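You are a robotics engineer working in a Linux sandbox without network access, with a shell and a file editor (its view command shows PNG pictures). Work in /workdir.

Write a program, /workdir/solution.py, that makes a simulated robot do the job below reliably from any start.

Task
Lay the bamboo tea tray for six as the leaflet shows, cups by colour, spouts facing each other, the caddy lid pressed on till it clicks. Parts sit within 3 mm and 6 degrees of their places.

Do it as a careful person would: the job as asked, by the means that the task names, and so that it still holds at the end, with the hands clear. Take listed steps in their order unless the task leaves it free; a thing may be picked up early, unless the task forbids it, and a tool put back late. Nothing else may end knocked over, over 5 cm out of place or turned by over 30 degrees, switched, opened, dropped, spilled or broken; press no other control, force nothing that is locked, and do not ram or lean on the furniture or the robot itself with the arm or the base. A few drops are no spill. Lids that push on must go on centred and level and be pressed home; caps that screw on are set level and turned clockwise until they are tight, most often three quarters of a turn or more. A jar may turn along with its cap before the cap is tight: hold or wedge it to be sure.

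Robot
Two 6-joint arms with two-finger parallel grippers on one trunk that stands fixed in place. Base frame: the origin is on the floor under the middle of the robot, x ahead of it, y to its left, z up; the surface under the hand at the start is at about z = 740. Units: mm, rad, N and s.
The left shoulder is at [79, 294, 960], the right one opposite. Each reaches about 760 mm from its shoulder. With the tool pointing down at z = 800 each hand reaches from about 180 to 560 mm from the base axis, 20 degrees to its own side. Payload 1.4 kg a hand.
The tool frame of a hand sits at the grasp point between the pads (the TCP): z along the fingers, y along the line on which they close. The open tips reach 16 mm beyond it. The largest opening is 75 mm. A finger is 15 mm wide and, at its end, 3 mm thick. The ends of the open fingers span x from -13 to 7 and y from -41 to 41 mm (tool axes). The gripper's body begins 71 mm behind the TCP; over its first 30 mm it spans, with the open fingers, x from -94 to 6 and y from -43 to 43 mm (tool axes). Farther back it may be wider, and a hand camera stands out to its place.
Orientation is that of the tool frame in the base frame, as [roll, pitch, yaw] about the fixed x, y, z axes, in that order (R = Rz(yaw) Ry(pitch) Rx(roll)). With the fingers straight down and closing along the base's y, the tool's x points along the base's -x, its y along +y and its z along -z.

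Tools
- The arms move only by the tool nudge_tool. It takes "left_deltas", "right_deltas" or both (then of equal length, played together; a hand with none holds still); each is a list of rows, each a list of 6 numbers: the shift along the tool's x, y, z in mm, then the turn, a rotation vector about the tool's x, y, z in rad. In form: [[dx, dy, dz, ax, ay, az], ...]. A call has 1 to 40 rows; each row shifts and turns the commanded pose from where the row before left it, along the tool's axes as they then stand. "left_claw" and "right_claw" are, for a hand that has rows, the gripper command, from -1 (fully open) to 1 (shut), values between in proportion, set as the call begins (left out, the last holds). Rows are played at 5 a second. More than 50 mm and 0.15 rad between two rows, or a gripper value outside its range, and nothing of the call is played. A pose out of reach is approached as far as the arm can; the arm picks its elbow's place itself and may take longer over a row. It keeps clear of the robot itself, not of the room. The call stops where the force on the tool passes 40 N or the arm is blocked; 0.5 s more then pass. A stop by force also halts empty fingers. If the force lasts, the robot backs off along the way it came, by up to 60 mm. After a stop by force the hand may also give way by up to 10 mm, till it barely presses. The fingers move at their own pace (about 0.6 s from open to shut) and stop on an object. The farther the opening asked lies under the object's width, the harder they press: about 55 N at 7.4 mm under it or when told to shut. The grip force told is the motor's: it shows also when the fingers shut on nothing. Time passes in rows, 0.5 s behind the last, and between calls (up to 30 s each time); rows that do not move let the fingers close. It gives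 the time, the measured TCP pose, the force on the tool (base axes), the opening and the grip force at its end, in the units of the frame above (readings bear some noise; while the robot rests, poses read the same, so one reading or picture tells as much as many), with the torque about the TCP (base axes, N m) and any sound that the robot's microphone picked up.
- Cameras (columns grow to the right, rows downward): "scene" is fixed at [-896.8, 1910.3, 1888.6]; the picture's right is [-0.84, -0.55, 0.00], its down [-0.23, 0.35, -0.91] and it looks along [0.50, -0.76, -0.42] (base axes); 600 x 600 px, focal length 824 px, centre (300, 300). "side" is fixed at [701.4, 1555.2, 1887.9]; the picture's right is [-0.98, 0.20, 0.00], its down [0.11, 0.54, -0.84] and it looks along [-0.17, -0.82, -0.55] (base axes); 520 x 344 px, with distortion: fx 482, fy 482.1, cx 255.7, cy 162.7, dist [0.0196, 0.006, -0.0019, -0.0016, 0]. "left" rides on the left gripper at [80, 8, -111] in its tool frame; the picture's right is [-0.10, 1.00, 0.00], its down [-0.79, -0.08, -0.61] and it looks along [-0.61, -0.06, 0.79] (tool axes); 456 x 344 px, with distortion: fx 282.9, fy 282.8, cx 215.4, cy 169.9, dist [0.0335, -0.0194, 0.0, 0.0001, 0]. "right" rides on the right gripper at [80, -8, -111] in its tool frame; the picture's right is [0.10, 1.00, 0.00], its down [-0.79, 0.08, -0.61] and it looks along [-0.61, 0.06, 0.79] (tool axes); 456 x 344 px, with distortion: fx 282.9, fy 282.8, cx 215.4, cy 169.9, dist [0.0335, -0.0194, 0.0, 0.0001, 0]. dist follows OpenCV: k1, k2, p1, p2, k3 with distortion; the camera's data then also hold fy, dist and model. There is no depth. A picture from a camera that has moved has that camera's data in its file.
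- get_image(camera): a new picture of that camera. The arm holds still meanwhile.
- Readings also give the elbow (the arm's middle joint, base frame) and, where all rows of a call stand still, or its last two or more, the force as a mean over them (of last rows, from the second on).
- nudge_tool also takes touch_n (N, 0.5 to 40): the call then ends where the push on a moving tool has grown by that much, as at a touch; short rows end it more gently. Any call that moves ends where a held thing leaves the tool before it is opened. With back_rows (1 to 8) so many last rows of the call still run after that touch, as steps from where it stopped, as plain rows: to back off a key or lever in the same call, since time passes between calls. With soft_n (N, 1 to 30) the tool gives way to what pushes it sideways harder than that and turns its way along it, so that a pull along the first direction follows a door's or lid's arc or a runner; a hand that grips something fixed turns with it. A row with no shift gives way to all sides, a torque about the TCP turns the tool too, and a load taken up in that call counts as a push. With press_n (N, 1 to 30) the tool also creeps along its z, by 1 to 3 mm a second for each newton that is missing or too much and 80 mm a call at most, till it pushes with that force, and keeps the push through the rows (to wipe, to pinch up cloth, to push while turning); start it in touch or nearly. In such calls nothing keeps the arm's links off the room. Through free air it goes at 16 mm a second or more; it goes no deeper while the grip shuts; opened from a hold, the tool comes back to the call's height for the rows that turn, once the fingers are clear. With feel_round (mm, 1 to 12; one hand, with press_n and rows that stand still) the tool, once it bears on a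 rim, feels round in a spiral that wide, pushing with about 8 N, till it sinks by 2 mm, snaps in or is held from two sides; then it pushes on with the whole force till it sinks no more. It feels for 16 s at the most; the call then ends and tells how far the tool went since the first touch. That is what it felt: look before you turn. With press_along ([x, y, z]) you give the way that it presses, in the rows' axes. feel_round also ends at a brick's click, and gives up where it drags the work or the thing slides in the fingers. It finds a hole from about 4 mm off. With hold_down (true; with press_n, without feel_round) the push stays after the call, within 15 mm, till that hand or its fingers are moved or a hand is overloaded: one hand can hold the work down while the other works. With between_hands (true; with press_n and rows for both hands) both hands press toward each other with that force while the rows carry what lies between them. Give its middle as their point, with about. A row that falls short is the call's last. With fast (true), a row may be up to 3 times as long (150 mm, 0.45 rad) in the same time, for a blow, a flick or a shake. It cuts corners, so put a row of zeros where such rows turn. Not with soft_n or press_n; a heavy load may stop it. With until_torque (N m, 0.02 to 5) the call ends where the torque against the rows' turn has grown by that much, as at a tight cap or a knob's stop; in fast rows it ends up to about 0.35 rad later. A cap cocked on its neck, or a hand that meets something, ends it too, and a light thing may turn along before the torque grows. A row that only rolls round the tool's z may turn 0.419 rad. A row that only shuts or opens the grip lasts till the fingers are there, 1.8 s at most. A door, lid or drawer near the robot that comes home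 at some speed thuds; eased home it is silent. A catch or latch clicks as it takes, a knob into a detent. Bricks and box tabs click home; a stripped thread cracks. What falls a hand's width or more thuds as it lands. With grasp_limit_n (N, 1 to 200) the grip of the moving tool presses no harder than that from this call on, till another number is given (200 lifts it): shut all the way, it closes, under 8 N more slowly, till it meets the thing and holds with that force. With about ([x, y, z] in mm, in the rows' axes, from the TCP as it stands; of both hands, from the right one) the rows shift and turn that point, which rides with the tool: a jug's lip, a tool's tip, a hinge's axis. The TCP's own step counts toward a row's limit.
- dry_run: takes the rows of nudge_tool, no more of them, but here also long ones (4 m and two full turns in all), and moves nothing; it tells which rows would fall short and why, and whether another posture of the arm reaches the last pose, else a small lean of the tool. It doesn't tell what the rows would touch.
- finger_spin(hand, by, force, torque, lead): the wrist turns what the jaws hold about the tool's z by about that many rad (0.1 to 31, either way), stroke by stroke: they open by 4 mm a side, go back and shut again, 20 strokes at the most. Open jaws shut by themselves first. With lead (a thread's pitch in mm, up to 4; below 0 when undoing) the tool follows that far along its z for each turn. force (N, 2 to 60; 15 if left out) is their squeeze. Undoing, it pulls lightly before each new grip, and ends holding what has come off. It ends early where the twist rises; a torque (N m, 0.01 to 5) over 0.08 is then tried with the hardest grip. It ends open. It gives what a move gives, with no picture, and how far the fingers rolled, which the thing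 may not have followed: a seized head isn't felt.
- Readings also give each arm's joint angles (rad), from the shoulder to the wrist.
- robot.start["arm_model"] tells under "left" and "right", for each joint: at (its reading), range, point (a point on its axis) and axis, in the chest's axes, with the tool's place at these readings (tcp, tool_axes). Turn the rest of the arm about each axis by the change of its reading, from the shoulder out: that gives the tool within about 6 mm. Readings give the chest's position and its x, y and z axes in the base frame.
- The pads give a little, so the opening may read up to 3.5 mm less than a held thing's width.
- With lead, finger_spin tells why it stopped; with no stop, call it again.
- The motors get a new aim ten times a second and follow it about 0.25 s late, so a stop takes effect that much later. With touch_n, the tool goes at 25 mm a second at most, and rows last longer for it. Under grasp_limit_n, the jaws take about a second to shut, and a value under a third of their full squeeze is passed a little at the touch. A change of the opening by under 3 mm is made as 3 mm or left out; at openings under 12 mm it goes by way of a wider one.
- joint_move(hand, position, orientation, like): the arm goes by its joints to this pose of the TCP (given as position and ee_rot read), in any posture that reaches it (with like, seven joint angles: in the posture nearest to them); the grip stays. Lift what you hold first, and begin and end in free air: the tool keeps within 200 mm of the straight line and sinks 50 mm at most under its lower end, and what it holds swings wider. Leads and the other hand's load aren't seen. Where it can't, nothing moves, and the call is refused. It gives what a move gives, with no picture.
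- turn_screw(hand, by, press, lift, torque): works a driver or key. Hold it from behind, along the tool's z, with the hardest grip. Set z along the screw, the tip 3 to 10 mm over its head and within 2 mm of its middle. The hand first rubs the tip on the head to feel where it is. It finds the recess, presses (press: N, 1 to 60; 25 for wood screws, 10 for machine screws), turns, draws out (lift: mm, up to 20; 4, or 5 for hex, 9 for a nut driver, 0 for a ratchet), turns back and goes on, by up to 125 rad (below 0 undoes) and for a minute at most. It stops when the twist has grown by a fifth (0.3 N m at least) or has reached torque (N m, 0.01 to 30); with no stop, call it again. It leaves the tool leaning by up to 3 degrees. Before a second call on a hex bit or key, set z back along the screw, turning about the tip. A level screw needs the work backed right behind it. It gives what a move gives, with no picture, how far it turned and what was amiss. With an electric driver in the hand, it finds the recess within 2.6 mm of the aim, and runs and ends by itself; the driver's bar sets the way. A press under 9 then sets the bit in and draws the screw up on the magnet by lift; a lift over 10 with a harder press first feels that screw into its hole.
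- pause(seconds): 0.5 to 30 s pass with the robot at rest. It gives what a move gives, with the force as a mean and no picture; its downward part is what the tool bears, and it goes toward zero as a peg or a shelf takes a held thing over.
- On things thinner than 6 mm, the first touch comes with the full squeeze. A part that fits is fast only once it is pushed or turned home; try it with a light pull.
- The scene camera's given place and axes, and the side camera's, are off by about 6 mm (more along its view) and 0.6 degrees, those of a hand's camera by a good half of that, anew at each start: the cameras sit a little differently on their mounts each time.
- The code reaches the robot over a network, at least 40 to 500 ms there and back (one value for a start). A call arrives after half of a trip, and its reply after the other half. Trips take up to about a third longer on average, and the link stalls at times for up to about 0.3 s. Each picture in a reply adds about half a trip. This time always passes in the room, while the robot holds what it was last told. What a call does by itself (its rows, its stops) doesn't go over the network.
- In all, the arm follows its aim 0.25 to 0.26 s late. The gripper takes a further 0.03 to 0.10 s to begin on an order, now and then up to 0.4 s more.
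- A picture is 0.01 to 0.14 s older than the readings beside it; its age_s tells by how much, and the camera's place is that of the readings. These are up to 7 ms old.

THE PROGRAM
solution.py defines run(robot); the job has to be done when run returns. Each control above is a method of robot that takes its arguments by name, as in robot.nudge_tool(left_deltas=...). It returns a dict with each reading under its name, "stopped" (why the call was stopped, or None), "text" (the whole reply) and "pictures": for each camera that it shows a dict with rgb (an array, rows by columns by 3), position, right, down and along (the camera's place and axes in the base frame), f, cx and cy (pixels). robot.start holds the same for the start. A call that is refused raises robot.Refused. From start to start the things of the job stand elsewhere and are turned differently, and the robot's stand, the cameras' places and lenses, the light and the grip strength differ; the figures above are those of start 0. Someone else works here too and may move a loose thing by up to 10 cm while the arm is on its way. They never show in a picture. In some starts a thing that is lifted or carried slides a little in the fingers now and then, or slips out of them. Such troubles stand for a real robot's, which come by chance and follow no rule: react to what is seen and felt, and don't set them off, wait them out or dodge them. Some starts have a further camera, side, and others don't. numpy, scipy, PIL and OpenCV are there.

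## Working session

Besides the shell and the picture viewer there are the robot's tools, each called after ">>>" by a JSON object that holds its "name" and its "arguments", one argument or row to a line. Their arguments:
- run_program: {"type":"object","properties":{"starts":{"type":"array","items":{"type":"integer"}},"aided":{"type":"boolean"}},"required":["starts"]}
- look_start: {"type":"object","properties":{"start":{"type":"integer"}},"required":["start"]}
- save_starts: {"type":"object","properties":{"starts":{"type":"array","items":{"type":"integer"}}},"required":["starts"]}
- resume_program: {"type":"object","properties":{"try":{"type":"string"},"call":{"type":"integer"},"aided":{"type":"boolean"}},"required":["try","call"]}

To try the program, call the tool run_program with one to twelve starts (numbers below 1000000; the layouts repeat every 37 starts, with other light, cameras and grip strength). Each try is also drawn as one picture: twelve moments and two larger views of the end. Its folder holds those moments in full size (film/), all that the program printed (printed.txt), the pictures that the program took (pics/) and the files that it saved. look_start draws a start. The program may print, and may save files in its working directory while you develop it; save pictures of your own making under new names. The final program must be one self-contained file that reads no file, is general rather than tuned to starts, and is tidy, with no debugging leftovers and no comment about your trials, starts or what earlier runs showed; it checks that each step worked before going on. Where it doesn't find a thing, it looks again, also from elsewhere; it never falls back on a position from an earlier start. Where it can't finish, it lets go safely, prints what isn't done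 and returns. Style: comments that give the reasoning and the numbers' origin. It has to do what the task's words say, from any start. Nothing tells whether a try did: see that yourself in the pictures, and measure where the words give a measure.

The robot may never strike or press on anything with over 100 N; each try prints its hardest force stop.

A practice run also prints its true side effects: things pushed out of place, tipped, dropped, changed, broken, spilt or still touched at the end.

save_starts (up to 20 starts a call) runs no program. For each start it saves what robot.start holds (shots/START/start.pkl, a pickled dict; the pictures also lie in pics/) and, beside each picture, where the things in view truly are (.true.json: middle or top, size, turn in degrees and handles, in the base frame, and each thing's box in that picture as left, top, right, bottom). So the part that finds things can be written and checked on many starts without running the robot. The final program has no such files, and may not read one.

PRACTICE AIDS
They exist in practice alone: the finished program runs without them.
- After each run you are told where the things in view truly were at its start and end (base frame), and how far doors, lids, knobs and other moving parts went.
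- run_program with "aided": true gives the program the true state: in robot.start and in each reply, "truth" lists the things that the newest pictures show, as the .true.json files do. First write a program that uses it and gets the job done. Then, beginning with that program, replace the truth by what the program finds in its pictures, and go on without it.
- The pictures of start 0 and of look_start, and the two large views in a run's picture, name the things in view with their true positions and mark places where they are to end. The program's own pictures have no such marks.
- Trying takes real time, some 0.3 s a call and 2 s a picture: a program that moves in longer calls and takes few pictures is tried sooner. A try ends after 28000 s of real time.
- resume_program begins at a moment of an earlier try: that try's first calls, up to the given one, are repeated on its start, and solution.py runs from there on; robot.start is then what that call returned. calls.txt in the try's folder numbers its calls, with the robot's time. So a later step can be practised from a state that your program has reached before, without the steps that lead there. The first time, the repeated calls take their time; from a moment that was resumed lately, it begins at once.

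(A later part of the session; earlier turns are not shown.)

```bash
cd /workdir && cat src/90_job.py devdrv.py rep.py lib.py
```

```text
# ---------------------------------------------------------------------------
# The job, in the leaflet's order.
# ---------------------------------------------------------------------------

def leaflet_steps():
    """The seats, step by step. Heights and depths follow from the parts' shapes."""
    sunk = Tray.DECK - Tray.FLOOR
    recesses = [(x, y, Tray.FLOOR) for x, y, _ in Tray.RECESSES]
    teapot = Seat("teapot", recesses[0], sunk)
    infuser = Seat("infuser", 19.5 * UP, 42.4, teapot)
    pitcher = Seat("pitcher", recesses[1], sunk, yaw=math.pi)  # its spout faces the teapot's
    caddy = Seat("caddy", recesses[2], sunk)
    stands = [Seat("stand", recess, sunk) for recess in recesses[3:]]
    colours = "green", "white", "blue", "blue", "green", "white"  # the middle row, then the near one, from the left
    single = [teapot, infuser, Seat("teapot lid", 36.9 * UP, 7.4, infuser), pitcher,
              Seat("strainer", 49 * UP, 9, pitcher), caddy, Seat("caddy lid", 54 * UP, 9.8, caddy),
              Seat("brush", (*Tray.HOLDER, Tray.FLOOR), 21.1)]
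    return [[seat] for seat in single] + [stands] + [
        [Seat(colour + " cup", 12 * UP, 4, stand) for colour, stand in zip(colours, stands)]]


class Job(Handler):
    def __init__(self, robot):
        super().__init__(robot)
        self.steps = leaflet_steps()
        self.seats = [seat for step in self.steps for seat in step]
        self.grasp = None  # the move by which the held part was taken
        self.failed = []  # (part, move) of grasps that have not worked

    def pick_costs(self, part):
        """For each arm, the costs of taking the part; one that is held stays in that grasp."""
        if part.hand:
            costs = np.full((len(TILTS), len(HEADINGS)), np.inf)
            costs[self.grasp.tilt, self.grasp.pick_heading] = 0
            return {part.hand: costs}
        costs = {arm: grasp_costs(self.room, arm, part, part.pose()) for arm in self.arms}
        for move in [move for other, move in self.failed if other is part]:
            costs[move.arm] += 1.5 * (np.cos(HEADINGS - HEADINGS[move.pick_heading]) > 0.9)
        return costs

    def put_costs(self, seat):
        part = Thing(seat.name, KINDS[seat.name].shape)
        there = seat.pose(self.room.tray)
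        return {arm: grasp_costs(self.room, arm, part, there) for arm in self.arms}

    def plan(self, seat, later):
        """The part for this seat and its move, such that the step's later seats can be served too."""
        seated = [other.part for other in self.seats]
        parts = [thing for thing in self.room.things if thing.name == seat.name and thing not in seated]
        parts = [part for part in parts if part.hand] or parts
        if not parts:
            raise Trouble("no " + seat.name + " can be found")
        seats = [seat] + [other for other in later if other.name == seat.name][:len(parts) - 1]
        picks, puts = {part: self.pick_costs(part) for part in parts}, {one: self.put_costs(one) for one in seats}
        moves = {(part, one): cheapest(best_move(arm, part, costs, puts[one][arm]) for arm, costs in picks[part].items())
                 for part in parts for one in seats}
        part = min(itertools.permutations(parts, len(seats)),
                   key=lambda order: sum(min(moves[pair].cost, 2 * AWKWARD) for pair in zip(order, seats)))[0]
        move = moves[part, seat]
        if part.hand and (part, self.grasp) in self.failed:
            move = move._replace(cost=np.inf)
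        if move.cost > AWKWARD:
            move = cheapest([move, by_way_of_spot(self.room, part, picks[part], puts[seat])])
        if move.cost > (1000 if part.hand else 100):
            raise Trouble("the " + seat.name + " can't be brought to its seat")
        return part, move

    def fill(self, seat, later):
        """Bring a part to this seat, looking and planning anew after anything that goes wrong."""
        for _ in range(8):
            part = move = None
            try:
                if self.doubted or self.last_seen or seat.name in self.missing():
                    self.search([seat.name])
                part, move = self.plan(seat, later)
                if not part.hand:
                    self.grasp = move
                    self.pick(part, move)
                if move.spot is not None:
                    self.set_down(part, move)
                    continue
                self.insert(part, move, seat)
                if not self.sits(part, seat):
                    raise Trouble("the " + part.name + " does not sit")
                seat.part, there = part, part.pose()
                part.move(upright([*there[:2, 3], seat.pose(self.room.tray)[2, 3]], yaw_of(there)), ON_TRAY,
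                          tray=self.room.tray)
                return
            except Trouble as trouble:
                print(trouble)
                if move and not self.doubted:
                    self.failed.append((part, self.grasp))

    def do(self):
        if not any(self.survey() for _ in range(3)):
            print("Not done: the tray was not found.")
            return
        for step in self.steps:
            for number, seat in enumerate(step):
                if seat.under is None or seat.under.part:
                    self.fill(seat, step[number + 1:])
        for arm in self.arms:
            self.drive(arm, arm.park)
        undone = [seat.name for seat in self.seats if not seat.part]
        print("Not done: " + ", ".join(undone) + "." if undone else "The tray is laid.")


def run(robot):
    Job(robot).do()


# ---- development driver (not part of the final program) ----
import pickle, traceback, time as _time
np.set_printoptions(precision=1, suppress=True, linewidth=200)
_LOG = []; _T = {"t": 0.0, "n": 0}; _OUT = []
def say(*a):
    _OUT.append("%6.1f #%d " % (_T["t"], _T["n"]) + " ".join(str(x) for x in a))
def _flush():
    open("dev.txt", "w").write("\n".join(_OUT) + "\n"); pickle.dump(_LOG, open("log.pkl", "wb"))
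_print = print
def print(*a):
    say("PRINT", *a); _print("%.0f" % _T["t"], *a)
class _Rob:
    def __init__(s, r): s._r = r; s.start = r.start; s.Refused = r.Refused
    def __getattr__(s, k):
        def f(**kw):
            r = getattr(s._r, k)(**kw); _T["n"] += 1; _T["t"] = r.get("time_s", _T["t"])
            extra = [l for l in r["text"].split("\n") if ":" not in l or l.startswith(("sound", "heard"))]
            if r["stopped"] or (extra and k != "get_image"): say("  REPLY", r["stopped"], extra)
            return r
        return f
def snap(j):
    T = j.room.things if j.room else []
    ix = lambda t: T.index(t) if t in T else None
    return dict(n=_T["n"], t=_T["t"],
        arms=[dict(q=a.q, lead=a.lead, width=a.width, local=a.local_error.copy(), mount=a.mount_error.value.copy(), joint=a.joint_error.value.copy(), colour=a.table_colour, holds=ix(a.holds)) for a in j.arms],
        things=[(t.name, t.rest, t.error.value.copy(), t.error.spread, t.hand and t.hand.name, bool(t.tray), t.false_alarms) for t in T],
        room={k: v for k, v in vars(j.room).items() if k not in ("tray", "things")} if j.room else None,
        seats=[ix(s.part) for s in j.seats], grasp=j.grasp and j.grasp._replace(arm=j.grasp.arm.name)._asdict())
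def restore(j, s):
    arms = {a.name: a for a in j.arms}; T = []
    for name, rest, val, spread, hand, tray, fa in s["things"]:
        t = Thing(name, Tray() if name == "tray" else HOLDER if name == "holder" else KINDS[name].shape, rest, spread, arms.get(hand), T[0] if tray else None)
        t.error.value = val.copy(); t.false_alarms = fa; T.append(t)
    j.room = Room(T[0]); j.room.things = T; vars(j.room).update(s["room"])
    for a, d in zip(j.arms, s["arms"]):
        a.q, a.lead, a.width, a.local_error, a.table_colour = d["q"], d["lead"], d["width"], d["local"], d["colour"]
        a.mount_error.value, a.joint_error.value = d["mount"], d["joint"]; a.holds = None if d["holds"] is None else T[d["holds"]]
    for seat, i in zip(j.seats, s["seats"]): seat.part = None if i is None else T[i]
    if s["grasp"]: j.grasp = Move(**s["grasp"])._replace(arm=arms[s["grasp"]["arm"]])
def _wrap(cls, name, before=None, after=None):
    old = getattr(cls, name)
    def f(self, *a, **k):
        c = before(self, *a, **k) if before else None
        r = old(self, *a, **k)
        if after: after(self, r, c, *a, **k)
        return r
    setattr(cls, name, f)
def _lb(j, arm, focus=None):
    e = dict(kind="look", arm=arm.name, focus=j.room.things.index(focus) if focus else None, before=snap(j)); _LOG.append(e)
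    return e, arm.tool(), focus and focus.pose(), arm.holds and inverse(arm.tool()) @ arm.holds.pose()
def _la(j, pic, c, arm, focus=None):
    e, tool, f0, h0 = c; e["after"] = snap(j); S = j.room.things
    txt = "  look tool%s" % (arm.tool() - tool)[:3, 3]
    if focus: txt += " focus%s sup %d/%d" % ((focus.pose() - f0)[:3, 3], *support([pic], focus, S))
    if arm.holds:
        h = inverse(arm.tool()) @ arm.holds.pose()
        txt += " held%s%s sup %d/%d" % ((h - h0)[:3, 3], np.degrees(turn_of(h[:3, :3] @ h0[:3, :3].T)), *support([pic], arm.holds, S))
        if _T.get("seat"):
            o = arm.holds.pose(); g = _T["seat"].pose(j.room.tray); d = (o - g)[:3, 3] @ rot([0, 0, arm.q[0]])
            txt += " | over seat(rad,tan,z)%s lean %.1f" % (d - _T["seat"].depth * UP, np.degrees(lean_of(o)))
    say(txt, "tray %d/%d" % support([pic], S[0], S), [t.name for t in j.doubted] or "")
_wrap(Watcher, "look", _lb, _la)
def _pa(j, r, c, seat, later):
    p, m = r; _T["seat"] = seat if m.spot is None else None
    say("PLAN", p.name, p.pose()[:3, 3], m.arm.name, "cost %.1f tilt %.2f" % (m.cost, TILTS[m.tilt]), "" if m.spot is None else "via %s" % m.spot[:3, 3])
_wrap(Job, "plan", None, _pa)
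def _fb(j, seat, later):
    _LOG.append(dict(kind="fill", seat=j.seats.index(seat), before=snap(j))); _flush()
_wrap(Job, "fill", _fb)
_wrap(Arm, "grip", None, lambda a, r, c, w, **k: say("  grip", round(w), "->", a.width, "force", a.force))
def _ca(a, r, c, point, place, pace, **k):
    say("  creep err(rad,tan,z)", (apply(a.tool(), point) - place) @ rot([0, 0, a.q[0]]), "touch" if k else "", a.force if k else "")
_wrap(Arm, "creep", None, _ca)
def _sa(j, r, c, part, seat):
    o = inverse(seat.pose(j.room.tray)) @ part.pose()
    say("SITS", part.name, r, o[:3, 3], "lean %.1f" % np.degrees(lean_of(o)), "yaw %.1f" % np.degrees(yaw_of(o)) if part.shape.tubes else "")
_wrap(Handler, "sits", None, _sa)
_wrap(Watcher, "survey", None, lambda j, r, c: say("SURVEY", r, j.room and (j.missing(), j.room.tray.pose()[:2, 3], round(np.degrees(yaw_of(j.room.tray.pose()))))))
_wrap(Watcher, "search", lambda j, w: say("SEARCH", w, [t.name for t in j.doubted], j.missing()), lambda j, r, c, w: say("SEARCHED", j.missing()))
def run(robot):
    try:
        j = Job(_Rob(robot))
        DEV(j)
    except Exception:
        say(traceback.format_exc()); _print(traceback.format_exc()[-600:])
    _flush()
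def DEV(j): j.do()
# development: rebuild a job's state at a logged look
from lib import *
_src=open('/workdir/devdrv.py').read();exec(_src[_src.index('def snap(j)'):_src.index('def _wrap(')]);_T={'n':0,'t':0}
class Run:
    def __init__(s,name):
        s.dir=glob.glob(f'/workdir/runs/{name}')[0];s.L=pickle.load(open(s.dir+'/log.pkl','rb'))
        s.looks={e['after']['n']:e for e in s.L if e['kind']=='look' and 'after' in e}
        calls=[int(l.split()[0]) for l in open(s.dir+'/calls.txt') if 'get_image' in l]
        fs=sorted((f for f in glob.glob(s.dir+'/pics/*.json') if '/000_' not in f and 'true' not in f),key=lambda f:int(os.path.basename(f).split('_')[0]))
        s.files=dict(zip(calls,fs))
    def data(s,n):
        d=json.load(open(s.files[n]));d['rgb']=np.ascontiguousarray(cv2.imread(s.files[n][:-4]+'png')[:,:,::-1]);return d
    def job(s,n,when='after'):
        j=Job(FakeRobot());e=s.looks[n];restore(j,pickle.loads(pickle.dumps(e[when])));a=j.arms[e['arm']=='right']
        j.picture=lambda arm:Picture(arm,s.data(n));p=j.picture(a);p.slack.value=a.local_error.copy()
        return j,a,p,(None if e['focus'] is None else j.room.things[e['focus']])
    def show(s,n,k=1.0,**kw):
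        j,a,p,f=s.job(n);im=draw(p,j.room.things,j.room.things,k=k,**kw);cv2.putText(im,str(n),(4,14),0,.5,(255,255,0),1);return im
# development: load src/*.py into one namespace, plus drawing helpers
import glob,pickle,json,time,os,sys
for _f in sorted(glob.glob('/workdir/src/*.py')): exec(compile(open(_f).read(),_f,'exec'))
np.set_printoptions(precision=2,suppress=True,linewidth=190)
class FakeRobot:
    def __init__(s): s.start=pickle.load(open('/workdir/shots/0/start.pkl','rb'))
def mkarms():
    r=FakeRobot();return {h:Arm(r,h) for h in('left','right')}
def told_q(a,d):
    u,_,vt=np.linalg.svd(np.array([d['right'],d['down'],d['along']]).T)
    return a.joints(pose(d['position'],u@vt)@inverse(a.told_mount))
def load_survey(path):
    L=pickle.load(open(path,'rb'));arms=mkarms();P=[]
    for l in L:
        a=arms[l['h']];a.width=l['w']
        if 'q' in l: a.q=l['q']-np.eye(6)[0]*(BACKLASH*np.sign(l['lead'][0]) if '/008' in path else 0)
        else: a.q=told_q(a,l['pic'])
        p=Picture(a,l['pic']);p.log=l;P.append(p)
    return arms,P
def truth(s):
    seen={}
    for f in glob.glob(f'/workdir/shots/{s%37}/pics/*.true.json'):
        for t in json.load(open(f))['things']: seen[(t['name'],tuple(t['centre']))]=t
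    return list(seen.values())
def draw(p,things,scene=(),k=1,around=None,w=110,gamma=.75,size=None,mask=False):
    rgb=p.rgb
    if mask: rgb=np.where(p.free[...,None]>0,rgb,rgb//2+np.array([0,0,60],'u1'))
    if around is not None:
        tool=p.tool();c=apply(inverse(p.camera())@around.pose(tool),around.shape.middle);x,y=p.project(c)
        w=w or 2.15*around.shape.ball*283/c[2]
        k=(size/w) if size else k
        M=np.array([[-k,0,k*(x+w/2)],[0,-k,k*(y+w/2)]]);sh=(size or int(w*k),)*2
    else:
        H,W=rgb.shape[:2];M=np.array([[-k,0,k*(W-1)],[0,-k,k*(H-1)]],float);sh=(int(W*k),int(H*k))
    im=cv2.warpAffine((255*(rgb/255.)**gamma).astype('u1'),M,sh,flags=cv2.INTER_CUBIC)
    for t in things:
        _,px,_=p.outline(t,scene)
        for u in px@M[:,:2].T+M[:,2]:
            if np.all(abs(u)<3000): cv2.circle(im,tuple(np.round(u*8).astype(int).tolist()),7,(0,255,255),-1,cv2.LINE_AA,3)
    return im
def sheet(ims,n,name='/workdir/v/a.png'):
    ims=list(ims)
    while len(ims)%n: ims.append(ims[0]*0)
    cv2.imwrite(name,np.vstack([np.hstack(ims[i:i+n]) for i in range(0,len(ims),n)])[:,:,::-1])
SV=[1,2,5,6,11,12,13,16,17,20,21,23]
def ray(p,uv):
    xy=(np.array(uv,float)-p.centre)/p.focal;x=xy.copy();k=p.distortion
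    for _ in range(4): r2=(x**2).sum(-1,keepdims=True);x=xy/(1+k[0]*r2+k[1]*r2*r2)
    C=p.camera();d=C[:3,:3]@np.r_[x,1];return C[:3,3],d/np.linalg.norm(d)
def tri(obs):
    A=0;b=0
    for p,uv in obs:
        o,d=ray(p,uv);M=np.eye(3)-np.outer(d,d);A=A+M;b=b+M@o
    return np.linalg.solve(A,b)
def sideview(p,T,half=40,top=80,k=4,axis=None,prof=None):
    C=p.camera();d=T[:3,3]-C[:3,3];up=T[:3,2]
    e=np.cross(d,up) if axis is None else axis;e/=np.linalg.norm(e)
    rs=np.arange(-half,half,1/k);zs=np.arange(top,-10,-1/k)
    X=T[:3,3]+rs[None,:,None]*e+zs[:,None,None]*up
    im=p.colours(p.project(apply(inverse(C),X)),p.rgb);im=(255*(im/255.)**.7).astype('u1')
    for r in range(-half//10*10,half,10):
        for z in range(0,top,10): cv2.circle(im,(int((r+half)*k),int((top-z)*k)),2 if r==0 or z==0 else 1,(0,255,255),-1)
    if prof is not None:
        for sg in(1,-1): cv2.polylines(im,[np.int32(np.c_[(sg*prof[:,0]+half)*k,(top-prof[:,1])*k]*8)],False,(255,255,0),1,cv2.LINE_AA,3)
    return im
def plot(series,w=420,h=260,title='',lines=True):
    """series: list of (x,y,colour)"""
    im=np.full((h,w,3),255,'u1');X=np.concatenate([s[0] for s in series]);Y=np.concatenate([s[1] for s in series])
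    x0,x1,y0,y1=X.min(),X.max(),Y.min(),Y.max();f=lambda x,y:np.c_[(np.asarray(x)-x0)/(x1-x0+1e-9)*(w-50)+40,h-20-(np.asarray(y)-y0)/(y1-y0+1e-9)*(h-40)].astype(np.int32)
    if y0<0<y1: cv2.polylines(im,[f([x0,x1],[0,0])],False,(190,190,190))
    for x,y,c in series:
        if lines: cv2.polylines(im,[f(x,y)],False,c,1,cv2.LINE_AA)
        for u in f(x,y): cv2.circle(im,tuple(u.tolist()),2,c,-1)
    for t,u in(('%.3g'%y1,(0,24)),('%.3g'%y0,(0,h-20)),('%.3g'%x0,(35,h-4)),('%.3g'%x1,(w-45,h-4)),(title,(70,12))): cv2.putText(im,t,u,0,.42,(0,0,0),1,cv2.LINE_AA)
    return im
```

```bash
cd /workdir && cat e8.py; ls runs; ls runs/013*; cat runs/013*/dev.txt | head -70
```

```text
import pickle
def run(robot):
    arms=[Arm(robot,'left'),Arm(robot,'right')];log=[];rng=np.random.default_rng(1)
    a=arms[0];cmd=[a.q.copy()];raw={}
    arms[1].glide(arms[1].park)
    old=a.take_reading
    def tr(r,c): raw.update(j=np.array(r['left_joint angles']),t=r['time_s']);old(r,None)
    a.take_reading=tr
    def go(qs,tag):
        a.play(qs,cmd[0]);cmd[0]=qs[-1].copy();log.append(dict(tag=tag,cmd=cmd[0],q=a.q,f=a.force,**raw))
    E=np.eye(6)
    for k,g in enumerate((tool_pose((480,70,850),-0.5,0.2),tool_pose((310,90,850),-0.5,0.1),tool_pose((520,-120,880),-0.7,0.6))):
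        q0=a.joints(g);c=cmd[0];go([c+(q0-c)*s for s in paced(400,40)],('big',k))
        for A,sh in((.02,[1]),(.035,[1]),(.035,[.5,1]),(.06,[.5,1]),(.06,[.5,.85,1]),(.06,[.25,.5,.75,1])):
            for i in range(9):
                q=q0+rng.uniform(-.003,.003)*E[0]+rng.uniform(-.003,.003)*E[2];w=-(E[0]*.7+E[2])*A
                go([q+w,q+w]+[q+w*(1-s) for s in sh],('fine',k,A,len(sh)))
        for i in range(6):
            go([q+E[1]*.02,q+E[1]*.045],('down',k));go([q+E[1]*.02,q-E[1]*.005],('up',k))
    pickle.dump(log,open('log.pkl','wb'))
002_start1
004_start0
005_start0
006_start0
007_start0
007_start3
008_start1
008_start11
008_start12
008_start13
008_start16
008_start17
008_start2
008_start20
008_start21
008_start23
008_start5
008_start6
009_start0
009_start2
010_start0
010_start5
011_start1
012_start0
012_start1
013_start0
013_start5
013_start6
runs/013_start0:
calls.txt
film
film.png
log.pkl
pics
printed.txt
solution.py

runs/013_start5:
calls.txt
film
film.png
log.pkl
pics
printed.txt
solution.py

runs/013_start6:
calls.txt
film
film.png
log.pkl
pics
printed.txt
solution.pycat: 'runs/013*/dev.txt': No such file or directory
```

```bash
cd /workdir && grep -v "creep" runs/012_start0/dev.txt | cut -c1-190 | head -120; cat runs/012_start0/calls.txt | sed -n '60,66p' | cut -c1-300
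```

```text
   3.1 #3   REPLY None ["right joints allow a turn about the tool's z of: [2.443, -1.745]"]
   5.1 #4   REPLY None ["left joints allow a turn about the tool's z of: [2.094, -2.094]"]
   7.4 #6   REPLY None ["left joints allow a turn about the tool's z of: [2.793, -1.396]"]
  10.5 #8   REPLY None ["left joints allow a turn about the tool's z of: [1.222, -2.967]"]
  15.4 #10   REPLY None ["left joints allow a turn about the tool's z of: [0.698, -0.873]"]
  18.5 #12   REPLY None ["left joints allow a turn about the tool's z of: [2.094, -2.094]"]
  20.7 #14   REPLY None ["left joints allow a turn about the tool's z of: [2.094, -2.269]"]
  24.1 #16   REPLY None ["left joints allow a turn about the tool's z of: [3.84, -0.524]"]
  27.6 #18   REPLY None ["left joints allow a turn about the tool's z of: [1.92, -2.269]"]
  29.9 #20   REPLY None ["left joints allow a turn about the tool's z of: [1.92, -2.443]"]
  31.6 #22   REPLY None ["left joints allow a turn about the tool's z of: [1.745, -2.443]"]
  46.6 #23   REPLY None ["right joints allow a turn about the tool's z of: [2.094, -2.094]"]
  48.8 #25   REPLY None ["right joints allow a turn about the tool's z of: [1.396, -2.793]"]
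  51.8 #27   REPLY None ["right joints allow a turn about the tool's z of: [2.967, -1.222]"]
  56.7 #29   REPLY None ["right joints allow a turn about the tool's z of: [0.873, -0.873]"]
  59.6 #31   REPLY None ["right joints allow a turn about the tool's z of: [2.094, -2.094]"]
  61.9 #33   REPLY None ["right joints allow a turn about the tool's z of: [2.269, -2.094]"]
  65.4 #35   REPLY None ["right joints allow a turn about the tool's z of: [0.524, -3.84]"]
  68.9 #37   REPLY None ["right joints allow a turn about the tool's z of: [2.269, -1.92]"]
  71.1 #39   REPLY None ["right joints allow a turn about the tool's z of: [2.443, -1.745]"]
  72.7 #41   REPLY None ["right joints allow a turn about the tool's z of: [2.443, -1.745]"]
  72.7 #41 SURVEY True ({}, array([409.5,  -7.8]), -93)
  72.7 #41 PLAN teapot [427.6 388.5 740.1] left cost 0.5 tilt 0.20 
 101.9 #42   REPLY None ["left joints allow a turn about the tool's z of: [2.618, -1.571]"]
 101.9 #43   look tool[-0.3 -1.  -0.3] focus[ 0.6  0.3 -0. ] sup 153/181 tray 0/0 
 103.8 #44   REPLY None ["left joints allow a turn about the tool's z of: [2.618, -1.571]"]
 105.2 #45   REPLY None ["left joints allow a turn about the tool's z of: [2.618, -1.571]"]
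 106.3 #46   REPLY None ["left joints allow a turn about the tool's z of: [2.618, -1.571]"]
 108.1 #47   REPLY None ["left joints allow a turn about the tool's z of: [2.618, -1.571]"]
 108.1 #47   grip 0 -> 59.8 force [0.6 0.8 0.7]
 110.2 #48   REPLY None ["left joints allow a turn about the tool's z of: [2.618, -1.571]"]
 114.6 #49   REPLY None ["left joints allow a turn about the tool's z of: [1.222, -2.793]"]
 114.6 #50   look tool[ 0.3  0.3 -0.4] held[-1.1  0.2 -0.9][-0.1  0.1  0.1] sup 127/178 | over seat(rad,tan,z)[-0.8 10.2 22.5] lean 0.8 tray 164/219 
 116.6 #51   REPLY None ["left joints allow a turn about the tool's z of: [1.222, -2.793]"]
 116.6 #52   look tool[-0.3  0.  -0.4] held[-0.   0.1  0.1][-0.1  0.   0. ] sup 129/178 | over seat(rad,tan,z)[ 0.1 -0.6  2.8] lean 0.8 tray 144/197 
 118.4 #53   REPLY None ["left joints allow a turn about the tool's z of: [1.222, -2.793]"]
 119.6 #54   REPLY None ["left joints allow a turn about the tool's z of: [1.222, -2.793]"]
 119.6 #54   grip 72 -> 71.8 force [ 0.7  0.5 -0.4]
 121.7 #55   REPLY None ["left joints allow a turn about the tool's z of: [1.222, -2.793]"]
 121.7 #56   look tool[ 0.2 -0.1 -0. ] focus[0.3 1.3 0.2] sup 139/180 tray 234/292 
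 121.7 #56 SITS teapot True [-0.5  0.2  0.2] lean 0.7 yaw -0.3
 121.7 #56 PLAN infuser [307.9 415.6 740. ] left cost 0.6 tilt 0.20 
 128.3 #57   REPLY None ["left joints allow a turn about the tool's z of: [2.618, -1.571]"]
 128.3 #58   look tool[-0.5 -0.2 -0.5] focus[1.9 1.9 0.4] sup 110/139 tray 0/0 
 130.1 #59   REPLY None ["left joints allow a turn about the tool's z of: [2.618, -1.571]"]
 131.2 #60   REPLY None ["left joints allow a turn about the tool's z of: [2.618, -1.571]"]
 132.3 #61   REPLY None ["left joints allow a turn about the tool's z of: [2.618, -1.571]"]
 134.1 #62   REPLY None ["left joints allow a turn about the tool's z of: [2.618, -1.571]"]
 134.1 #62   grip 0 -> 47.6 force [-0.4 -0.5  1. ]
 136.2 #63   REPLY None ["left joints allow a turn about the tool's z of: [2.618, -1.571]"]
 140.9 #64   REPLY None ["left joints allow a turn about the tool's z of: [1.396, -2.793]"]
 140.9 #65   look tool[ 0.2  0.3 -0.2] held[-1.  -0.2 -1.5][ 0.4 -0.1 -0.1] sup 115/147 | over seat(rad,tan,z)[ 0.9  8.9 23.8] lean 0.4 tray 122/156 
 143.1 #66   REPLY None ["left joints allow a turn about the tool's z of: [1.396, -2.793]"]
 143.1 #67   look tool[-0.2  0.1 -0.5] held[-0.2  0.1  0.2][-0.1 -0.   0. ] sup 115/147 | over seat(rad,tan,z)[ 1.8 -0.   4.6] lean 0.1 tray 132/170 
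 144.9 #68   REPLY None ["left joints allow a turn about the tool's z of: [1.396, -2.793]"]
 146.4 #69   REPLY None ["left joints allow a turn about the tool's z of: [1.396, -2.793]"]
 146.4 #70   look tool[ 0.  -0.1  0.1] held[-0.2 -0.   0.1][ 0.  -0.1 -0. ] sup 115/147 | over seat(rad,tan,z)[0.9 1.1 3.6] lean 0.5 tray 132/170 
 148.1 #71   REPLY None ["left joints allow a turn about the tool's z of: [1.396, -2.793]"]
 149.5 #72   REPLY None ["left joints allow a turn about the tool's z of: [1.396, -2.793]"]
 149.5 #73   look tool[0.4 0.4 0. ] held[ 0.5  0.1 -0.5][-0.   0.3  0. ] sup 111/134 | over seat(rad,tan,z)[-0.7  2.6 -1. ] lean 0.1 tray 134/175 
 151.3 #74   REPLY None ["left joints allow a turn about the tool's z of: [1.396, -2.793]"]
 152.6 #75   REPLY None ["left joints allow a turn about the tool's z of: [1.396, -2.793]"]
 152.6 #76   look tool[-0.2 -0.4  0.4] held[-0.3 -0.   0.3][ 0.  -0.2 -0. ] sup 114/147 | over seat(rad,tan,z)[ 0.7 -1.8  4.3] lean 0.4 tray 137/174 
 154.5 #77   REPLY None ["left joints allow a turn about the tool's z of: [1.396, -2.793]"]
 156.2 #78   REPLY None ["left joints allow a turn about the tool's z of: [1.396, -2.793]"]
 156.2 #79   look tool[-0.   0.2 -0.2] held[-0.1 -0.   0. ][ 0. -0. -0.] sup 115/147 | over seat(rad,tan,z)[-2.1  0.7  4. ] lean 0.2 tray 135/175 
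 158.0 #80   REPLY None ["left joints allow a turn about the tool's z of: [1.396, -2.793]"]
 159.5 #81   REPLY None ["left joints allow a turn about the tool's z of: [1.396, -2.793]"]
 159.5 #82   look tool[-0.2  0.  -0.4] held[-0.  0.  0.][-0. -0.  0.] sup 115/147 | over seat(rad,tan,z)[-0.3  0.6  3.4] lean 0.2 tray 134/174 
 163.2 #83   REPLY None ["left joints allow a turn about the tool's z of: [1.396, -2.793]"]
 164.4 #84   REPLY None ["left joints allow a turn about the tool's z of: [1.396, -2.793]"]
 164.4 #84   grip 60 -> 59.5 force [-0.1 -0.1  0.6]
 166.5 #85   REPLY None ["left joints allow a turn about the tool's z of: [1.396, -2.793]"]
 166.5 #86   look tool[0.4 0.1 0.2] focus[-0.4 -1.   1.1] sup 96/105 tray 189/231 
 166.5 #86 SITS infuser True [ 0.9 -0.3  1.3] lean 0.1 
 166.5 #86 PLAN teapot lid [581.5 225.7 740.1] left cost 0.5 tilt 0.30 
 171.0 #87   REPLY None ["left joints allow a turn about the tool's z of: [2.269, -1.92]"]
 171.0 #88   look tool[-0.1 -0.4 -0.5] focus[ 0.7 -0.1 -0.2] sup 47/63 tray 7/10 
 172.7 #89   REPLY None ["left joints allow a turn about the tool's z of: [2.269, -1.92]"]
 174.1 #90   REPLY None ["left joints allow a turn about the tool's z of: [2.269, -1.92]"]
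 175.2 #91   REPLY None ["left joints allow a turn about the tool's z of: [2.269, -1.92]"]
 176.9 #92   REPLY None ["left joints allow a turn about the tool's z of: [2.269, -1.92]"]
 176.9 #92   grip 0 -> 14.0 force [-1.8  0.1  2.5]
 179.1 #93   REPLY None ["left joints allow a turn about the tool's z of: [2.269, -1.92]"]
 182.4 #94   REPLY None ["left joints allow a turn about the tool's z of: [2.094, -2.094]"]
 182.4 #95   look tool[ 0.1 -0.5  0.3] held[ 1.5  0.  -0.3][-0.1 -0.6  0. ] sup 61/65 | over seat(rad,tan,z)[ 0.6  6.4 24.4] lean 1.1 tray 148/179 
 184.8 #96   REPLY None ["left joints allow a turn about the tool's z of: [2.094, -2.094]"]
 184.8 #97   look tool[ 0.1  0.5 -0.2] held[ 0.1 -0.  -0.2][ 0.1  0.2 -0. ] sup 60/65 | over seat(rad,tan,z)[-1.3  2.6  2.4] lean 0.9 tray 168/206 
 186.6 #98   REPLY None ["left joints allow a turn about the tool's z of: [2.094, -2.094]"]
 188.1 #99   REPLY None ["left joints allow a turn about the tool's z of: [2.094, -2.094]"]
 188.1 #100   look tool[ 0.2 -0.   0.2] held[-0.1  0.   0.2][ 0.  -0.1 -0. ] sup 60/65 | over seat(rad,tan,z)[-0.4  2.4  4.1] lean 1.0 tray 166/202 
 190.0 #101   REPLY None ["left joints allow a turn about the tool's z of: [2.094, -2.094]"]
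 191.3 #102   REPLY None ["left joints allow a turn about the tool's z of: [2.094, -2.094]"]
 191.3 #103   look tool[ 0.1 -0.  -0.1] held[ 0.1  0.  -0.1][ 0.  0. -0.] sup 60/65 | over seat(rad,tan,z)[ 3.2 -0.5  3.1] lean 1.1 tray 163/200 
 193.0 #104   REPLY None ["left joints allow a turn about the tool's z of: [2.094, -2.094]"]
 194.3 #105   REPLY None ["left joints allow a turn about the tool's z of: [2.094, -2.094]"]
 194.3 #106   look tool[ 0.1 -0.   0. ] held[-0.1 -0.   0.1][ 0.  -0.1 -0. ] sup 59/65 | over seat(rad,tan,z)[ 0.6 -0.1  6.4] lean 1.2 tray 166/201 
 196.8 #107   REPLY None ["left joints allow a turn about the tool's z of: [2.094, -2.094]"]
 198.4 #108   REPLY None ["left joints allow a turn about the tool's z of: [2.094, -2.094]"]
 198.4 #108   grip 26 -> 26.0 force [ 0.8 -0.4  0. ]
 200.6 #109   REPLY None ["left joints allow a turn about the tool's z of: [2.094, -2.094]"]
 200.6 #110   look tool[-0.1  0.  -0.4] focus[-0.2 -0.7  0.5] sup 52/64 tray 148/179 
 200.6 #110 SITS teapot lid True [1.  1.  0.6] lean 1.8 
 200.6 #110 PLAN pitcher [ 460.8 -393.4  740.4] right cost 0.4 tilt 0.20 
 205.1 #111   REPLY None ["left joints allow a turn about the tool's z of: [1.745, -2.618]"]
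 207.4 #112   REPLY None ["right joints allow a turn about the tool's z of: [2.443, -1.571]"]
 207.4 #113   look tool[-1.1 -0.3 -0.6] focus[ 0.2 -0.1 -0.1] sup 150/175 tray 4/6 
 209.3 #114   REPLY None ["right joints allow a turn about the tool's z of: [2.443, -1.571]"]
 210.7 #115   REPLY None ["right joints allow a turn about the tool's z of: [2.443, -1.571]"]
 211.9 #116   REPLY None ["right joints allow a turn about the tool's z of: [2.443, -1.571]"]
 213.6 #117   REPLY None ["right joints allow a turn about the tool's z of: [2.443, -1.571]"]
 213.6 #117   grip 0 -> 53.8 force [ 0.5 -0.2  2.4]
 215.7 #118   REPLY None ["right joints allow a turn about the tool's z of: [2.443, -1.571]"]
 219.0 #119   REPLY None ["right joints allow a turn about the tool's z of: [2.793, -1.396]"]
 219.0 #120   look tool[-0.2  0.4 -0. ] held[-1.3 -0.3 -0.3][ 0.3 -0.6  0.2] sup 119/162 | over seat(rad,tan,z)[ 2.1 -7.9 21.9] lean 0.8 tray 137/186 
 220.8 #121   REPLY None ["right joints allow a turn about the tool's z of: [2.793, -1.396]"]
 220.8 #122   look tool[ 0.1 -0.5 -0.2] held[0.1 0.1 0. ][-0.   0.2 -0. ] sup 122/162 | over seat(rad,tan,z)[-1.6 -1.7 -0.2] lean 0.8 tray 164/202 
 222.6 #123   REPLY None ["right joints allow a turn about the tool's z of: [2.793, -1.396]"]
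 223.9 #124   REPLY None ["right joints allow a turn about the tool's z of: [2.793, -1.396]"]
 223.9 #125   look tool[-0.1 -0.1 -0.4] held[-0.1  0.1  0.1][-0.1 -0.  -0. ] sup 117/162 | over seat(rad,tan,z)[ 2.3 -2.2  4.9] lean 1.0 tray 150/200 
60 131.2 s nudge_tool
61 132.3 s nudge_tool
62 134.1 s nudge_tool
63 136.2 s nudge_tool
64 140.9 s nudge_tool
65 141.1 s get_image
66 143.1 s nudge_tool
```

```bash
cd /workdir && grep -v "creep\|joints allow" runs/012_start0/dev.txt | cut -c1-170 | awk '$1>255' | grep -v "look tool.*held\|grip" | head -90
```

```text
 282.7 #168 PRINT the strainer does not go into its seat
 282.7 #168 PLAN strainer [490.6 -45.8 862.1] right cost 2.2 tilt 0.60 via [350.9 -50.7 762. ]
 298.1 #174 PLAN strainer [351.5 -48.7 762. ] right cost 0.4 tilt 0.20 
 301.1 #176   look tool[-0.1  0.  -0. ] focus[-0.6 -2.4 -0.1] sup 88/110 tray 206/280 
 329.4 #198   look tool[-0.1 -0.3 -0.8] focus[-1.6 -0.4  0.5] sup 94/112 tray 142/183 
 329.4 #198 SITS strainer True [-0.5  0.8  0.4] lean 1.8 
 329.4 #198 PLAN caddy [ 574.9 -220.9  740.4] right cost 0.7 tilt 0.30 
 334.3 #200   look tool[ 0.   0.1 -0.1] focus[-0.8 -0.3  0.1] sup 152/179 tray 17/18 
 363.3 #222   look tool[ 0.  -0.5 -0.7] focus[-0.4 -1.1  1. ] sup 142/181 tray 182/247 ['pitcher']
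 363.3 #222 PRINT the pitcher is not where it was
 363.3 #222 SEARCH ['caddy'] ['pitcher'] {}
 366.9 #224   look tool[-0.2  0.2 -0.5] tray 162/231 ['pitcher']
 366.9 #224 SEARCHED {}
 366.9 #224 PLAN caddy [ 505.2 -129.3  757.6] right cost 0.7 tilt 0.10 
 371.6 #226   look tool[-0.3  0.4 -0.3] focus[-0.   1.   0.8] sup 146/171 tray 47/71 
 405.2 #254   look tool[-0.1 -0.  -1. ] focus[ 0.9 -0.3  1. ] sup 136/169 tray 49/73 
 405.2 #254 SITS caddy True [ 0.5 -0.2  1. ] lean 1.1 
 405.2 #254 PLAN caddy lid [ 605.4 -375.8  740.2] right cost 0.9 tilt 0.40 
 409.9 #256   look tool[-0.2 -0.5 -0.4] focus[-0.8  0.7  0.2] sup 67/74 tray 0/0 
 428.6 #269   look tool[ 0.1 -0.4 -0.4] focus[0.1 0.  1.3] sup 63/72 tray 95/137 
 428.6 #269 SITS caddy lid True [-0.5 -0.   1.3] lean 0.3 
 428.6 #269 PLAN brush [579.8 302.6 745.3] left cost 1.3 tilt 0.50 
 436.3 #272   look tool[ 0.6 -0.4  0.6] focus[-1.4  0.2  0.1] sup 67/80 tray 0/0 
 475.4 #300   look tool[-0.3 -0.  -0.8] focus[-0.8  1.1  1.3] sup 65/79 tray 59/97 
 475.4 #300 SITS brush True [ 0.1 -0.9  1.2] lean 1.9 
 475.4 #300 PLAN stand [490.9 197.7 740.2] left cost 0.5 tilt 0.20 
 485.7 #302   look tool[ 0.3  1.7 -0.3] focus[ 0.7 -0.8 -0.1] sup 89/113 tray 34/45 
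 507.1 #318   look tool[0.2 0.3 0.1] focus[-1.   0.4  0.2] sup 92/114 tray 100/149 
 507.1 #318 SITS stand True [-0.2 -0.9  0.2] lean 0.6 
 507.1 #318 PLAN stand [409.  194.2 739.9] left cost 0.5 tilt 0.20 
 514.6 #320   look tool[-1.3  0.8 -1.3] focus[ 1.1 -0.6  0.2] sup 90/114 tray 85/118 
 540.8 #339   look tool[-0.2 -0.4 -0.1] focus[-2.2  1.1  0.8] sup 89/115 tray 85/142 
 540.8 #339 SITS stand True [-0.5 -1.   0.8] lean 0.9 
 540.8 #339 PLAN stand [ 489.3 -218.1  740.2] right cost 0.9 tilt 0.20 
 551.2 #342   look tool[-0.5 -0.4 -0.9] focus[ 0.7 -0.4 -0.1] sup 88/117 tray 28/56 
 571.0 #355   look tool[ 0.4 -0.5  0.2] focus[-2.6  0.3  0.7] sup 96/116 tray 89/114 
 571.0 #355 SITS stand True [ 0.1 -1.7  0.7] lean 0.8 
 571.0 #355 PLAN stand [295.7 207.6 740. ] left cost 0.3 tilt 0.10 
 578.9 #358   look tool[-0.6  0.8 -0.9] focus[ 3.9 -0.6  0.3] sup 92/112 tray 64/77 
 596.6 #371   look tool[-0.  -0.6  0.1] focus[-1.4  1.5  0.7] sup 92/112 tray 142/169 
 596.6 #371 SITS stand True [-0.4 -1.6  0.7] lean 1.0 
 596.6 #371 PLAN stand [ 291.7 -222.2  740. ] right cost 0.3 tilt 0.10 
 604.9 #374   look tool[-0.3 -0.7 -0.6] focus[ 4.2 -0.   0.2] sup 88/113 tray 76/92 
 623.3 #387   look tool[ 0.1 -0.  -0.2] focus[-1.1 -1.3  1. ] sup 89/115 tray 93/118 
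 623.3 #387 SITS stand True [ 0.9 -1.2  1. ] lean 1.4 
 623.3 #387 PLAN stand [ 397.  -211.7  740.1] right cost 0.5 tilt 0.10 
 627.4 #389   look tool[-0.5 -0.2 -0.8] focus[2.8 0.8 0.3] sup 89/115 tray 28/46 
 648.8 #405   look tool[ 0.1 -0.5 -0.3] focus[-2.7 -1.3  1.1] sup 90/117 tray 134/155 
 648.8 #405 SITS stand True [ 1.2 -1.4  1.1] lean 0.9 
 648.8 #405 PLAN green cup [ 412.9 -291.6  740. ] right cost 0.4 tilt 0.30 
 653.0 #407   look tool[-1.2 -0.3 -0.9] focus[-1.6 -0.2 -0.1] sup 61/75 tray 22/54 
 688.9 #434 PRINT the green cup does not go into its seat
 688.9 #434 PLAN green cup [396.5  89.6 824.4] right cost 1.6 tilt 0.30 via [ 420. -340.  740.]
 706.1 #440 PLAN green cup [ 420.4 -340.9  740. ] right cost 0.5 tilt 0.30 
 710.0 #442   look tool[-1.1  0.2 -0.9] focus[-2.5 -0.8  0. ] sup 59/74 tray 0/0 
 740.0 #464   look tool[-0.4 -0.1 -0.6] focus[1.3 1.2 0. ] sup 61/76 tray 92/99 
 740.0 #464 SITS green cup True [ 0.8 -0.1 -0. ] lean 1.3 
 740.0 #464 PLAN white cup [291.  292.6 740.1] left cost 0.2 tilt 0.10 
 748.9 #467   look tool[-1.   0.7 -0.6] focus[-1.6  1.2  0.3] sup 62/68 tray 11/13 
 770.6 #482   look tool[ 0.2  0.2 -0.1] focus[ 0.2 -0.1  0.5] sup 66/70 tray 57/77 
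 770.6 #482 SITS white cup True [-0.7 -0.2  0.5] lean 1.0 
 770.6 #482 PLAN blue cup [ 500.4 -294.1  740.1] right cost 0.3 tilt 0.20 
 779.8 #485   look tool[0.1 0.7 0. ] focus[0.9 0.5 0.1] sup 62/72 tray 12/29 
 816.5 #513   look tool[ 0.  -0.2 -0.5] focus[-1.1  0.4 -0. ] sup 65/74 tray 58/80 
 816.5 #513 SITS blue cup True [-0.7  0.5  0. ] lean 1.1 
 816.5 #513 PLAN blue cup [465.  277.5 739.9] left cost 0.2 tilt 0.10 
 823.7 #516   look tool[ 0.2  0.2 -0.2] focus[1.9 0.4 0.1] sup 59/68 tray 35/42 
 855.0 #540   look tool[ 0.6 -0.   0.3] focus[0.9 0.2 0.6] sup 62/67 tray 136/154 
 855.0 #540 SITS blue cup True [1.2 0.  0.6] lean 0.4 
 855.0 #540 PLAN green cup [ 332.1 -314.9  739.9] right cost 0.2 tilt 0.10 
 861.7 #543   look tool[-0.2  0.4 -0.1] focus[-1.2 -0.2  0. ] sup 57/70 tray 22/35 
 873.0 #550 PRINT the place has been moved
 873.0 #550 PLAN green cup [332.6  -9.4 796.9] right cost 1.1 tilt 0.10 via [ 500. -320.  740.]
 894.6 #556 PLAN green cup [ 499.1 -319.5  740. ] right cost 0.2 tilt 0.10 
 897.5 #558   look tool[ 0.   0.1 -0.1] focus[-0.4 -0.1  0. ] sup 56/69 tray 0/0 
 928.1 #580   look tool[-0.1  0.1 -0.2] focus[ 1.3  0.2 -1.7] sup 58/70 tray 66/70 
 928.1 #580 SITS green cup True [ 0.8  0.3 -1.7] lean 1.1 
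 928.1 #580 PLAN white cup [396.5 296.4 740.2] left cost 0.2 tilt 0.10 
 936.2 #583   look tool[-0.9 -0.  -0.7] focus[-0.2  0.1  0.2] sup 61/68 tray 23/30 
 962.1 #601   look tool[-0.3 -0.  -0.2] focus[0.2 0.  0.6] sup 66/70 tray 69/83 
 962.1 #601 SITS white cup True [-0.7 -0.   0.5] lean 1.2 
 968.4 #603 PRINT The tray is laid.
```

```bash
cd /workdir && grep -v "joints allow" runs/012_start0/dev.txt | cut -c1-170 | awk '/PLAN caddy lid/{f=1} /PLAN brush/{f=0} f' | head -40;  grep -v "creep\|joints allow" runs/012_start1/dev.txt | cut -c1-170 | grep "PLAN\|PRINT\|SEARCH\|SITS\|REPLY" | head -90
```

```text
 405.2 #254 PLAN caddy lid [ 605.4 -375.8  740.2] right cost 0.9 tilt 0.40 
 409.9 #256   look tool[-0.2 -0.5 -0.4] focus[-0.8  0.7  0.2] sup 67/74 tray 0/0 
 411.8 #257   creep err(rad,tan,z) [ 0.6 -0.3 -0.8]  
 413.1 #258   creep err(rad,tan,z) [ 0.2 -0.2  0.9]  
 414.4 #259   creep err(rad,tan,z) [-1.7 -1.  -1.1]  
 415.9 #260   grip 0 -> 45.8 force [-1.2 -1.   1.9]
 421.2 #263   look tool[ 0.1 -0.6 -0.1] held[-0.2 -0.  -0.2][ 0.2 -0.1 -0.1] sup 52/57 | over seat(rad,tan,z)[ 0.1 -8.  22.7] lean 0.3 tray 87/140 
 423.6 #264   creep err(rad,tan,z) [-0.1 -0.8  0.2]  
 423.6 #265   look tool[-0.3  0.4 -0. ] held[ 0.  0. -0.][-0.1  0.2  0. ] sup 53/57 | over seat(rad,tan,z)[-0.4 -0.1  3.2] lean 0.3 tray 100/156 
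 425.3 #266   creep err(rad,tan,z) [0.5 1.1 1.1] touch [ 1.3 -0.5  0.2]
 426.5 #267   grip 58 -> 57.7 force [-0.4 -0.8  1. ]
 428.6 #269   look tool[ 0.1 -0.4 -0.4] focus[0.1 0.  1.3] sup 63/72 tray 95/137 
 428.6 #269 SITS caddy lid True [-0.5 -0.   1.3] lean 0.3 
  60.6 #41 PLAN teapot [679.6 241.5 739.9] left cost 3.9 tilt 0.60 
 121.9 #66 SITS teapot True [ 2.  -1.   0.6] lean 0.7 yaw -0.7
 121.9 #66 PLAN infuser [265.3 324.  739.9] left cost 0.5 tilt 0.10 
 158.7 #96 SITS infuser True [-0.1 -0.2  0.8] lean 1.1 
 158.7 #96 PLAN teapot lid [476.4 147.8 740.2] left cost 0.3 tilt 0.20 
 186.8 #120 SITS teapot lid True [-0.5 -1.3  1.5] lean 1.8 
 186.8 #120 PLAN pitcher [ 367.3 -428.7  739.7] right cost 1.1 tilt 0.10 
 218.8 #145 SITS pitcher True [ 0.2 -0.1  0.4] lean 0.1 yaw -0.1
 218.8 #145 PLAN strainer [ 264.1 -441.8  739.9] right cost 0.5 tilt 0.10 
 248.7 #169 SITS strainer True [-0.5  1.1  0.3] lean 2.0 
 248.7 #169 PLAN caddy [ 505.8 -253.2  740.1] right cost 0.4 tilt 0.10 
 252.3 #171 PRINT the caddy is not where it was
 252.3 #171 SEARCH ['caddy'] ['caddy'] {}
 256.7 #175 SEARCHED {}
 256.7 #175 PLAN caddy [ 480.4 -302.2  740. ] right cost 0.3 tilt 0.10 
 275.9 #190 SITS caddy True [ 0.  -0.8  1.8] lean 0.4 
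 275.9 #190 PLAN caddy lid [ 528.4 -366.   740.1] right cost 0.3 tilt 0.10 
 303.9 #214 SITS caddy lid True [-0.3 -0.1  2. ] lean 1.1 
 303.9 #214 PLAN brush [509.9 226.4 745.1] left cost 1.6 tilt 0.50 
 342.2 #242 PRINT the brush does not go into its seat
 342.2 #242 PLAN brush [ 416.2 -175.3  831.3] left cost 1.9 tilt 0.50 via [ 318.5 -101.8  762. ]
 360.1 #248 PLAN brush [ 317.9 -103.1  762. ] right cost 0.4 tilt 0.20 
 399.2 #279 SITS brush False [ 0.4 -3.   2. ] lean 1.2 
 399.2 #279 PRINT the brush does not sit
 399.2 #279 PLAN brush [ 415.4 -174.5  758.2] right cost 0.8 tilt 0.30 
 434.9 #307 PRINT the brush does not go into its seat
 434.9 #307 PLAN brush [ 416.5 -174.2  823. ] right cost 1.5 tilt 0.30 via [ 560. -360.  740.]
 434.9 #307 PRINT the place is out of reach as the part is held
 434.9 #307 PLAN brush [ 416.5 -174.2  823. ] right cost 1.5 tilt 0.30 via [ 560. -360.  740.]
 434.9 #307 PRINT the place is out of reach as the part is held
 434.9 #307 PLAN brush [ 416.5 -174.2  823. ] right cost 1.5 tilt 0.30 via [ 560. -360.  740.]
 434.9 #307 PRINT the place is out of reach as the part is held
 434.9 #307 PLAN brush [ 416.5 -174.2  823. ] right cost 1.5 tilt 0.30 via [ 560. -360.  740.]
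 434.9 #307 PRINT the place is out of reach as the part is held
 434.9 #307 PLAN stand [ 484.8 -455.6  740.1] right cost 0.4 tilt 0.10 
 480.5 #315 PRINT the fingers have missed the stand
 480.5 #315 SEARCH ['stand'] ['stand'] {}
 570.0 #357 SEARCHED {'stand': 1}
 570.0 #357 PLAN stand [256.9 139.8 740. ] right cost 0.3 tilt 0.10 
 580.7 #359 PRINT the brush is not where it was
 580.7 #359 SEARCH ['stand'] ['brush', 'brush', 'brush', 'brush', 'brush', 'brush', 'brush', 'brush', 'brush', 'brush', 'brush', 'teapot', 'brush', 'brush', 'brush', 'bru
 699.8 #401 SEARCHED {'teapot': 1, 'stand': 1}
 699.8 #401 PLAN stand [257.1 139.8 740. ] right cost 0.3 tilt 0.10 
 713.9 #403 PRINT the brush is not where it was
 713.9 #403 SEARCH ['stand'] ['brush', 'brush', 'brush', 'brush', 'brush', 'brush', 'brush', 'brush', 'brush', 'brush', 'brush', 'brush', 'infuser', 'brush', 'brush', 'br
 797.4 #435 SEARCHED {'teapot': 1, 'stand': 1}
 797.4 #435 PLAN stand [256.9 139.8 740. ] right cost 0.3 tilt 0.10 
 808.3 #437 PRINT the brush is not where it was
 808.3 #437 SEARCH ['stand'] ['brush', 'brush', 'brush', 'brush', 'brush', 'brush', 'brush', 'infuser', 'brush', 'brush', 'brush', 'brush', 'brush', 'brush', 'brush', 'in
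 880.9 #469 SEARCHED {'teapot': 1, 'stand': 1}
 880.9 #469 PLAN stand [256.9 139.5 740. ] right cost 0.3 tilt 0.10 
 892.5 #471 PRINT the brush is not where it was
 892.5 #471 SEARCH ['stand'] ['brush', 'brush', 'brush', 'brush', 'brush', 'brush', 'brush', 'brush', 'brush', 'brush', 'brush', 'brush', 'brush', 'brush', 'brush', 'brus
 899.0 #475 SEARCHED {'teapot': 1}
 899.0 #475 PLAN stand [256.9 139.3 740. ] right cost 0.3 tilt 0.10 
 906.2 #477 PRINT the brush is not where it was
 906.2 #477 SEARCH ['stand'] ['brush', 'brush', 'brush', 'stand'] {'teapot': 1}
 930.5 #489 SEARCHED {'teapot': 1}
 930.5 #489 PLAN stand [356.3 150.6 740. ] left cost 0.4 tilt 0.20 
 942.9 #492 PRINT the brush is not where it was
 942.9 #492 SEARCH ['stand'] ['brush', 'brush', 'brush', 'brush', 'brush', 'stand'] {'teapot': 1}
 968.4 #505 SEARCHED {'teapot': 1}
 968.4 #505 PLAN stand [258.  138.8 740. ] right cost 0.3 tilt 0.10 
 977.6 #507 PRINT the brush is not where it was
 977.6 #507 SEARCH ['stand'] ['brush', 'brush', 'brush', 'brush', 'brush', 'teapot lid', 'brush'] {'teapot': 1}
 999.1 #519 SEARCHED {'teapot': 1, 'teapot lid': 1}
 999.1 #519 PLAN stand [357.  149.5 740.1] left cost 0.4 tilt 0.20 
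1012.1 #522 PRINT the brush is not where it was
1012.1 #522 SEARCH ['stand'] ['brush', 'brush', 'brush', 'brush', 'brush'] {'teapot': 1, 'teapot lid': 1}
1012.1 #522 SEARCHED {'teapot': 1, 'teapot lid': 1}
1012.1 #522 PLAN stand [357.6 148.9 740.2] left cost 0.4 tilt 0.20 
1042.5 #548 SITS stand True [-0.4  0.   0.7] lean 0.9 
1042.5 #548 PLAN stand [ 400.5 -267.3  740. ] right cost 0.4 tilt 0.20 
1053.6 #551 PRINT the brush is not where it was
1053.6 #551 SEARCH ['stand'] ['brush', 'stand'] {'teapot': 1, 'teapot lid': 1}
1169.5 #589 SEARCHED {'teapot': 1, 'teapot lid': 1}
1169.5 #589 PLAN stand [ 413.9 -287.1  740.1] right cost 0.7 tilt 0.20 
1181.4 #591 PRINT the brush is not where it was
1181.4 #591 SEARCH ['stand'] ['brush', 'brush', 'brush', 'brush', 'brush', 'brush', 'brush', 'brush', 'brush', 'brush', 'brush', 'brush', 'brush', 'brush', 'brush', 'brus
1181.4 #591 SEARCHED {'teapot': 1, 'teapot lid': 1}
1181.4 #591 PLAN stand [ 415.6 -286.8  740. ] right cost 0.7 tilt 0.20 
1186.4 #593 PRINT the brush is not where it was
1186.4 #593 SEARCH ['stand'] ['brush'] {'teapot': 1, 'teapot lid': 1}
1186.4 #593 SEARCHED {'teapot': 1, 'teapot lid': 1}
1186.4 #593 PLAN stand [ 415.3 -286.5  739.9] right cost 0.7 tilt 0.20 
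1192.6 #595 PRINT the brush is not where it was
1192.6 #595 SEARCH ['stand'] ['brush'] {'teapot': 1, 'teapot lid': 1}
1192.6 #595 SEARCHED {'teapot': 1, 'teapot lid': 1}
1192.6 #595 PLAN stand [ 415.1 -286.6  739.9] right cost 0.7 tilt 0.20 
1197.5 #597 PRINT the brush is not where it was
```

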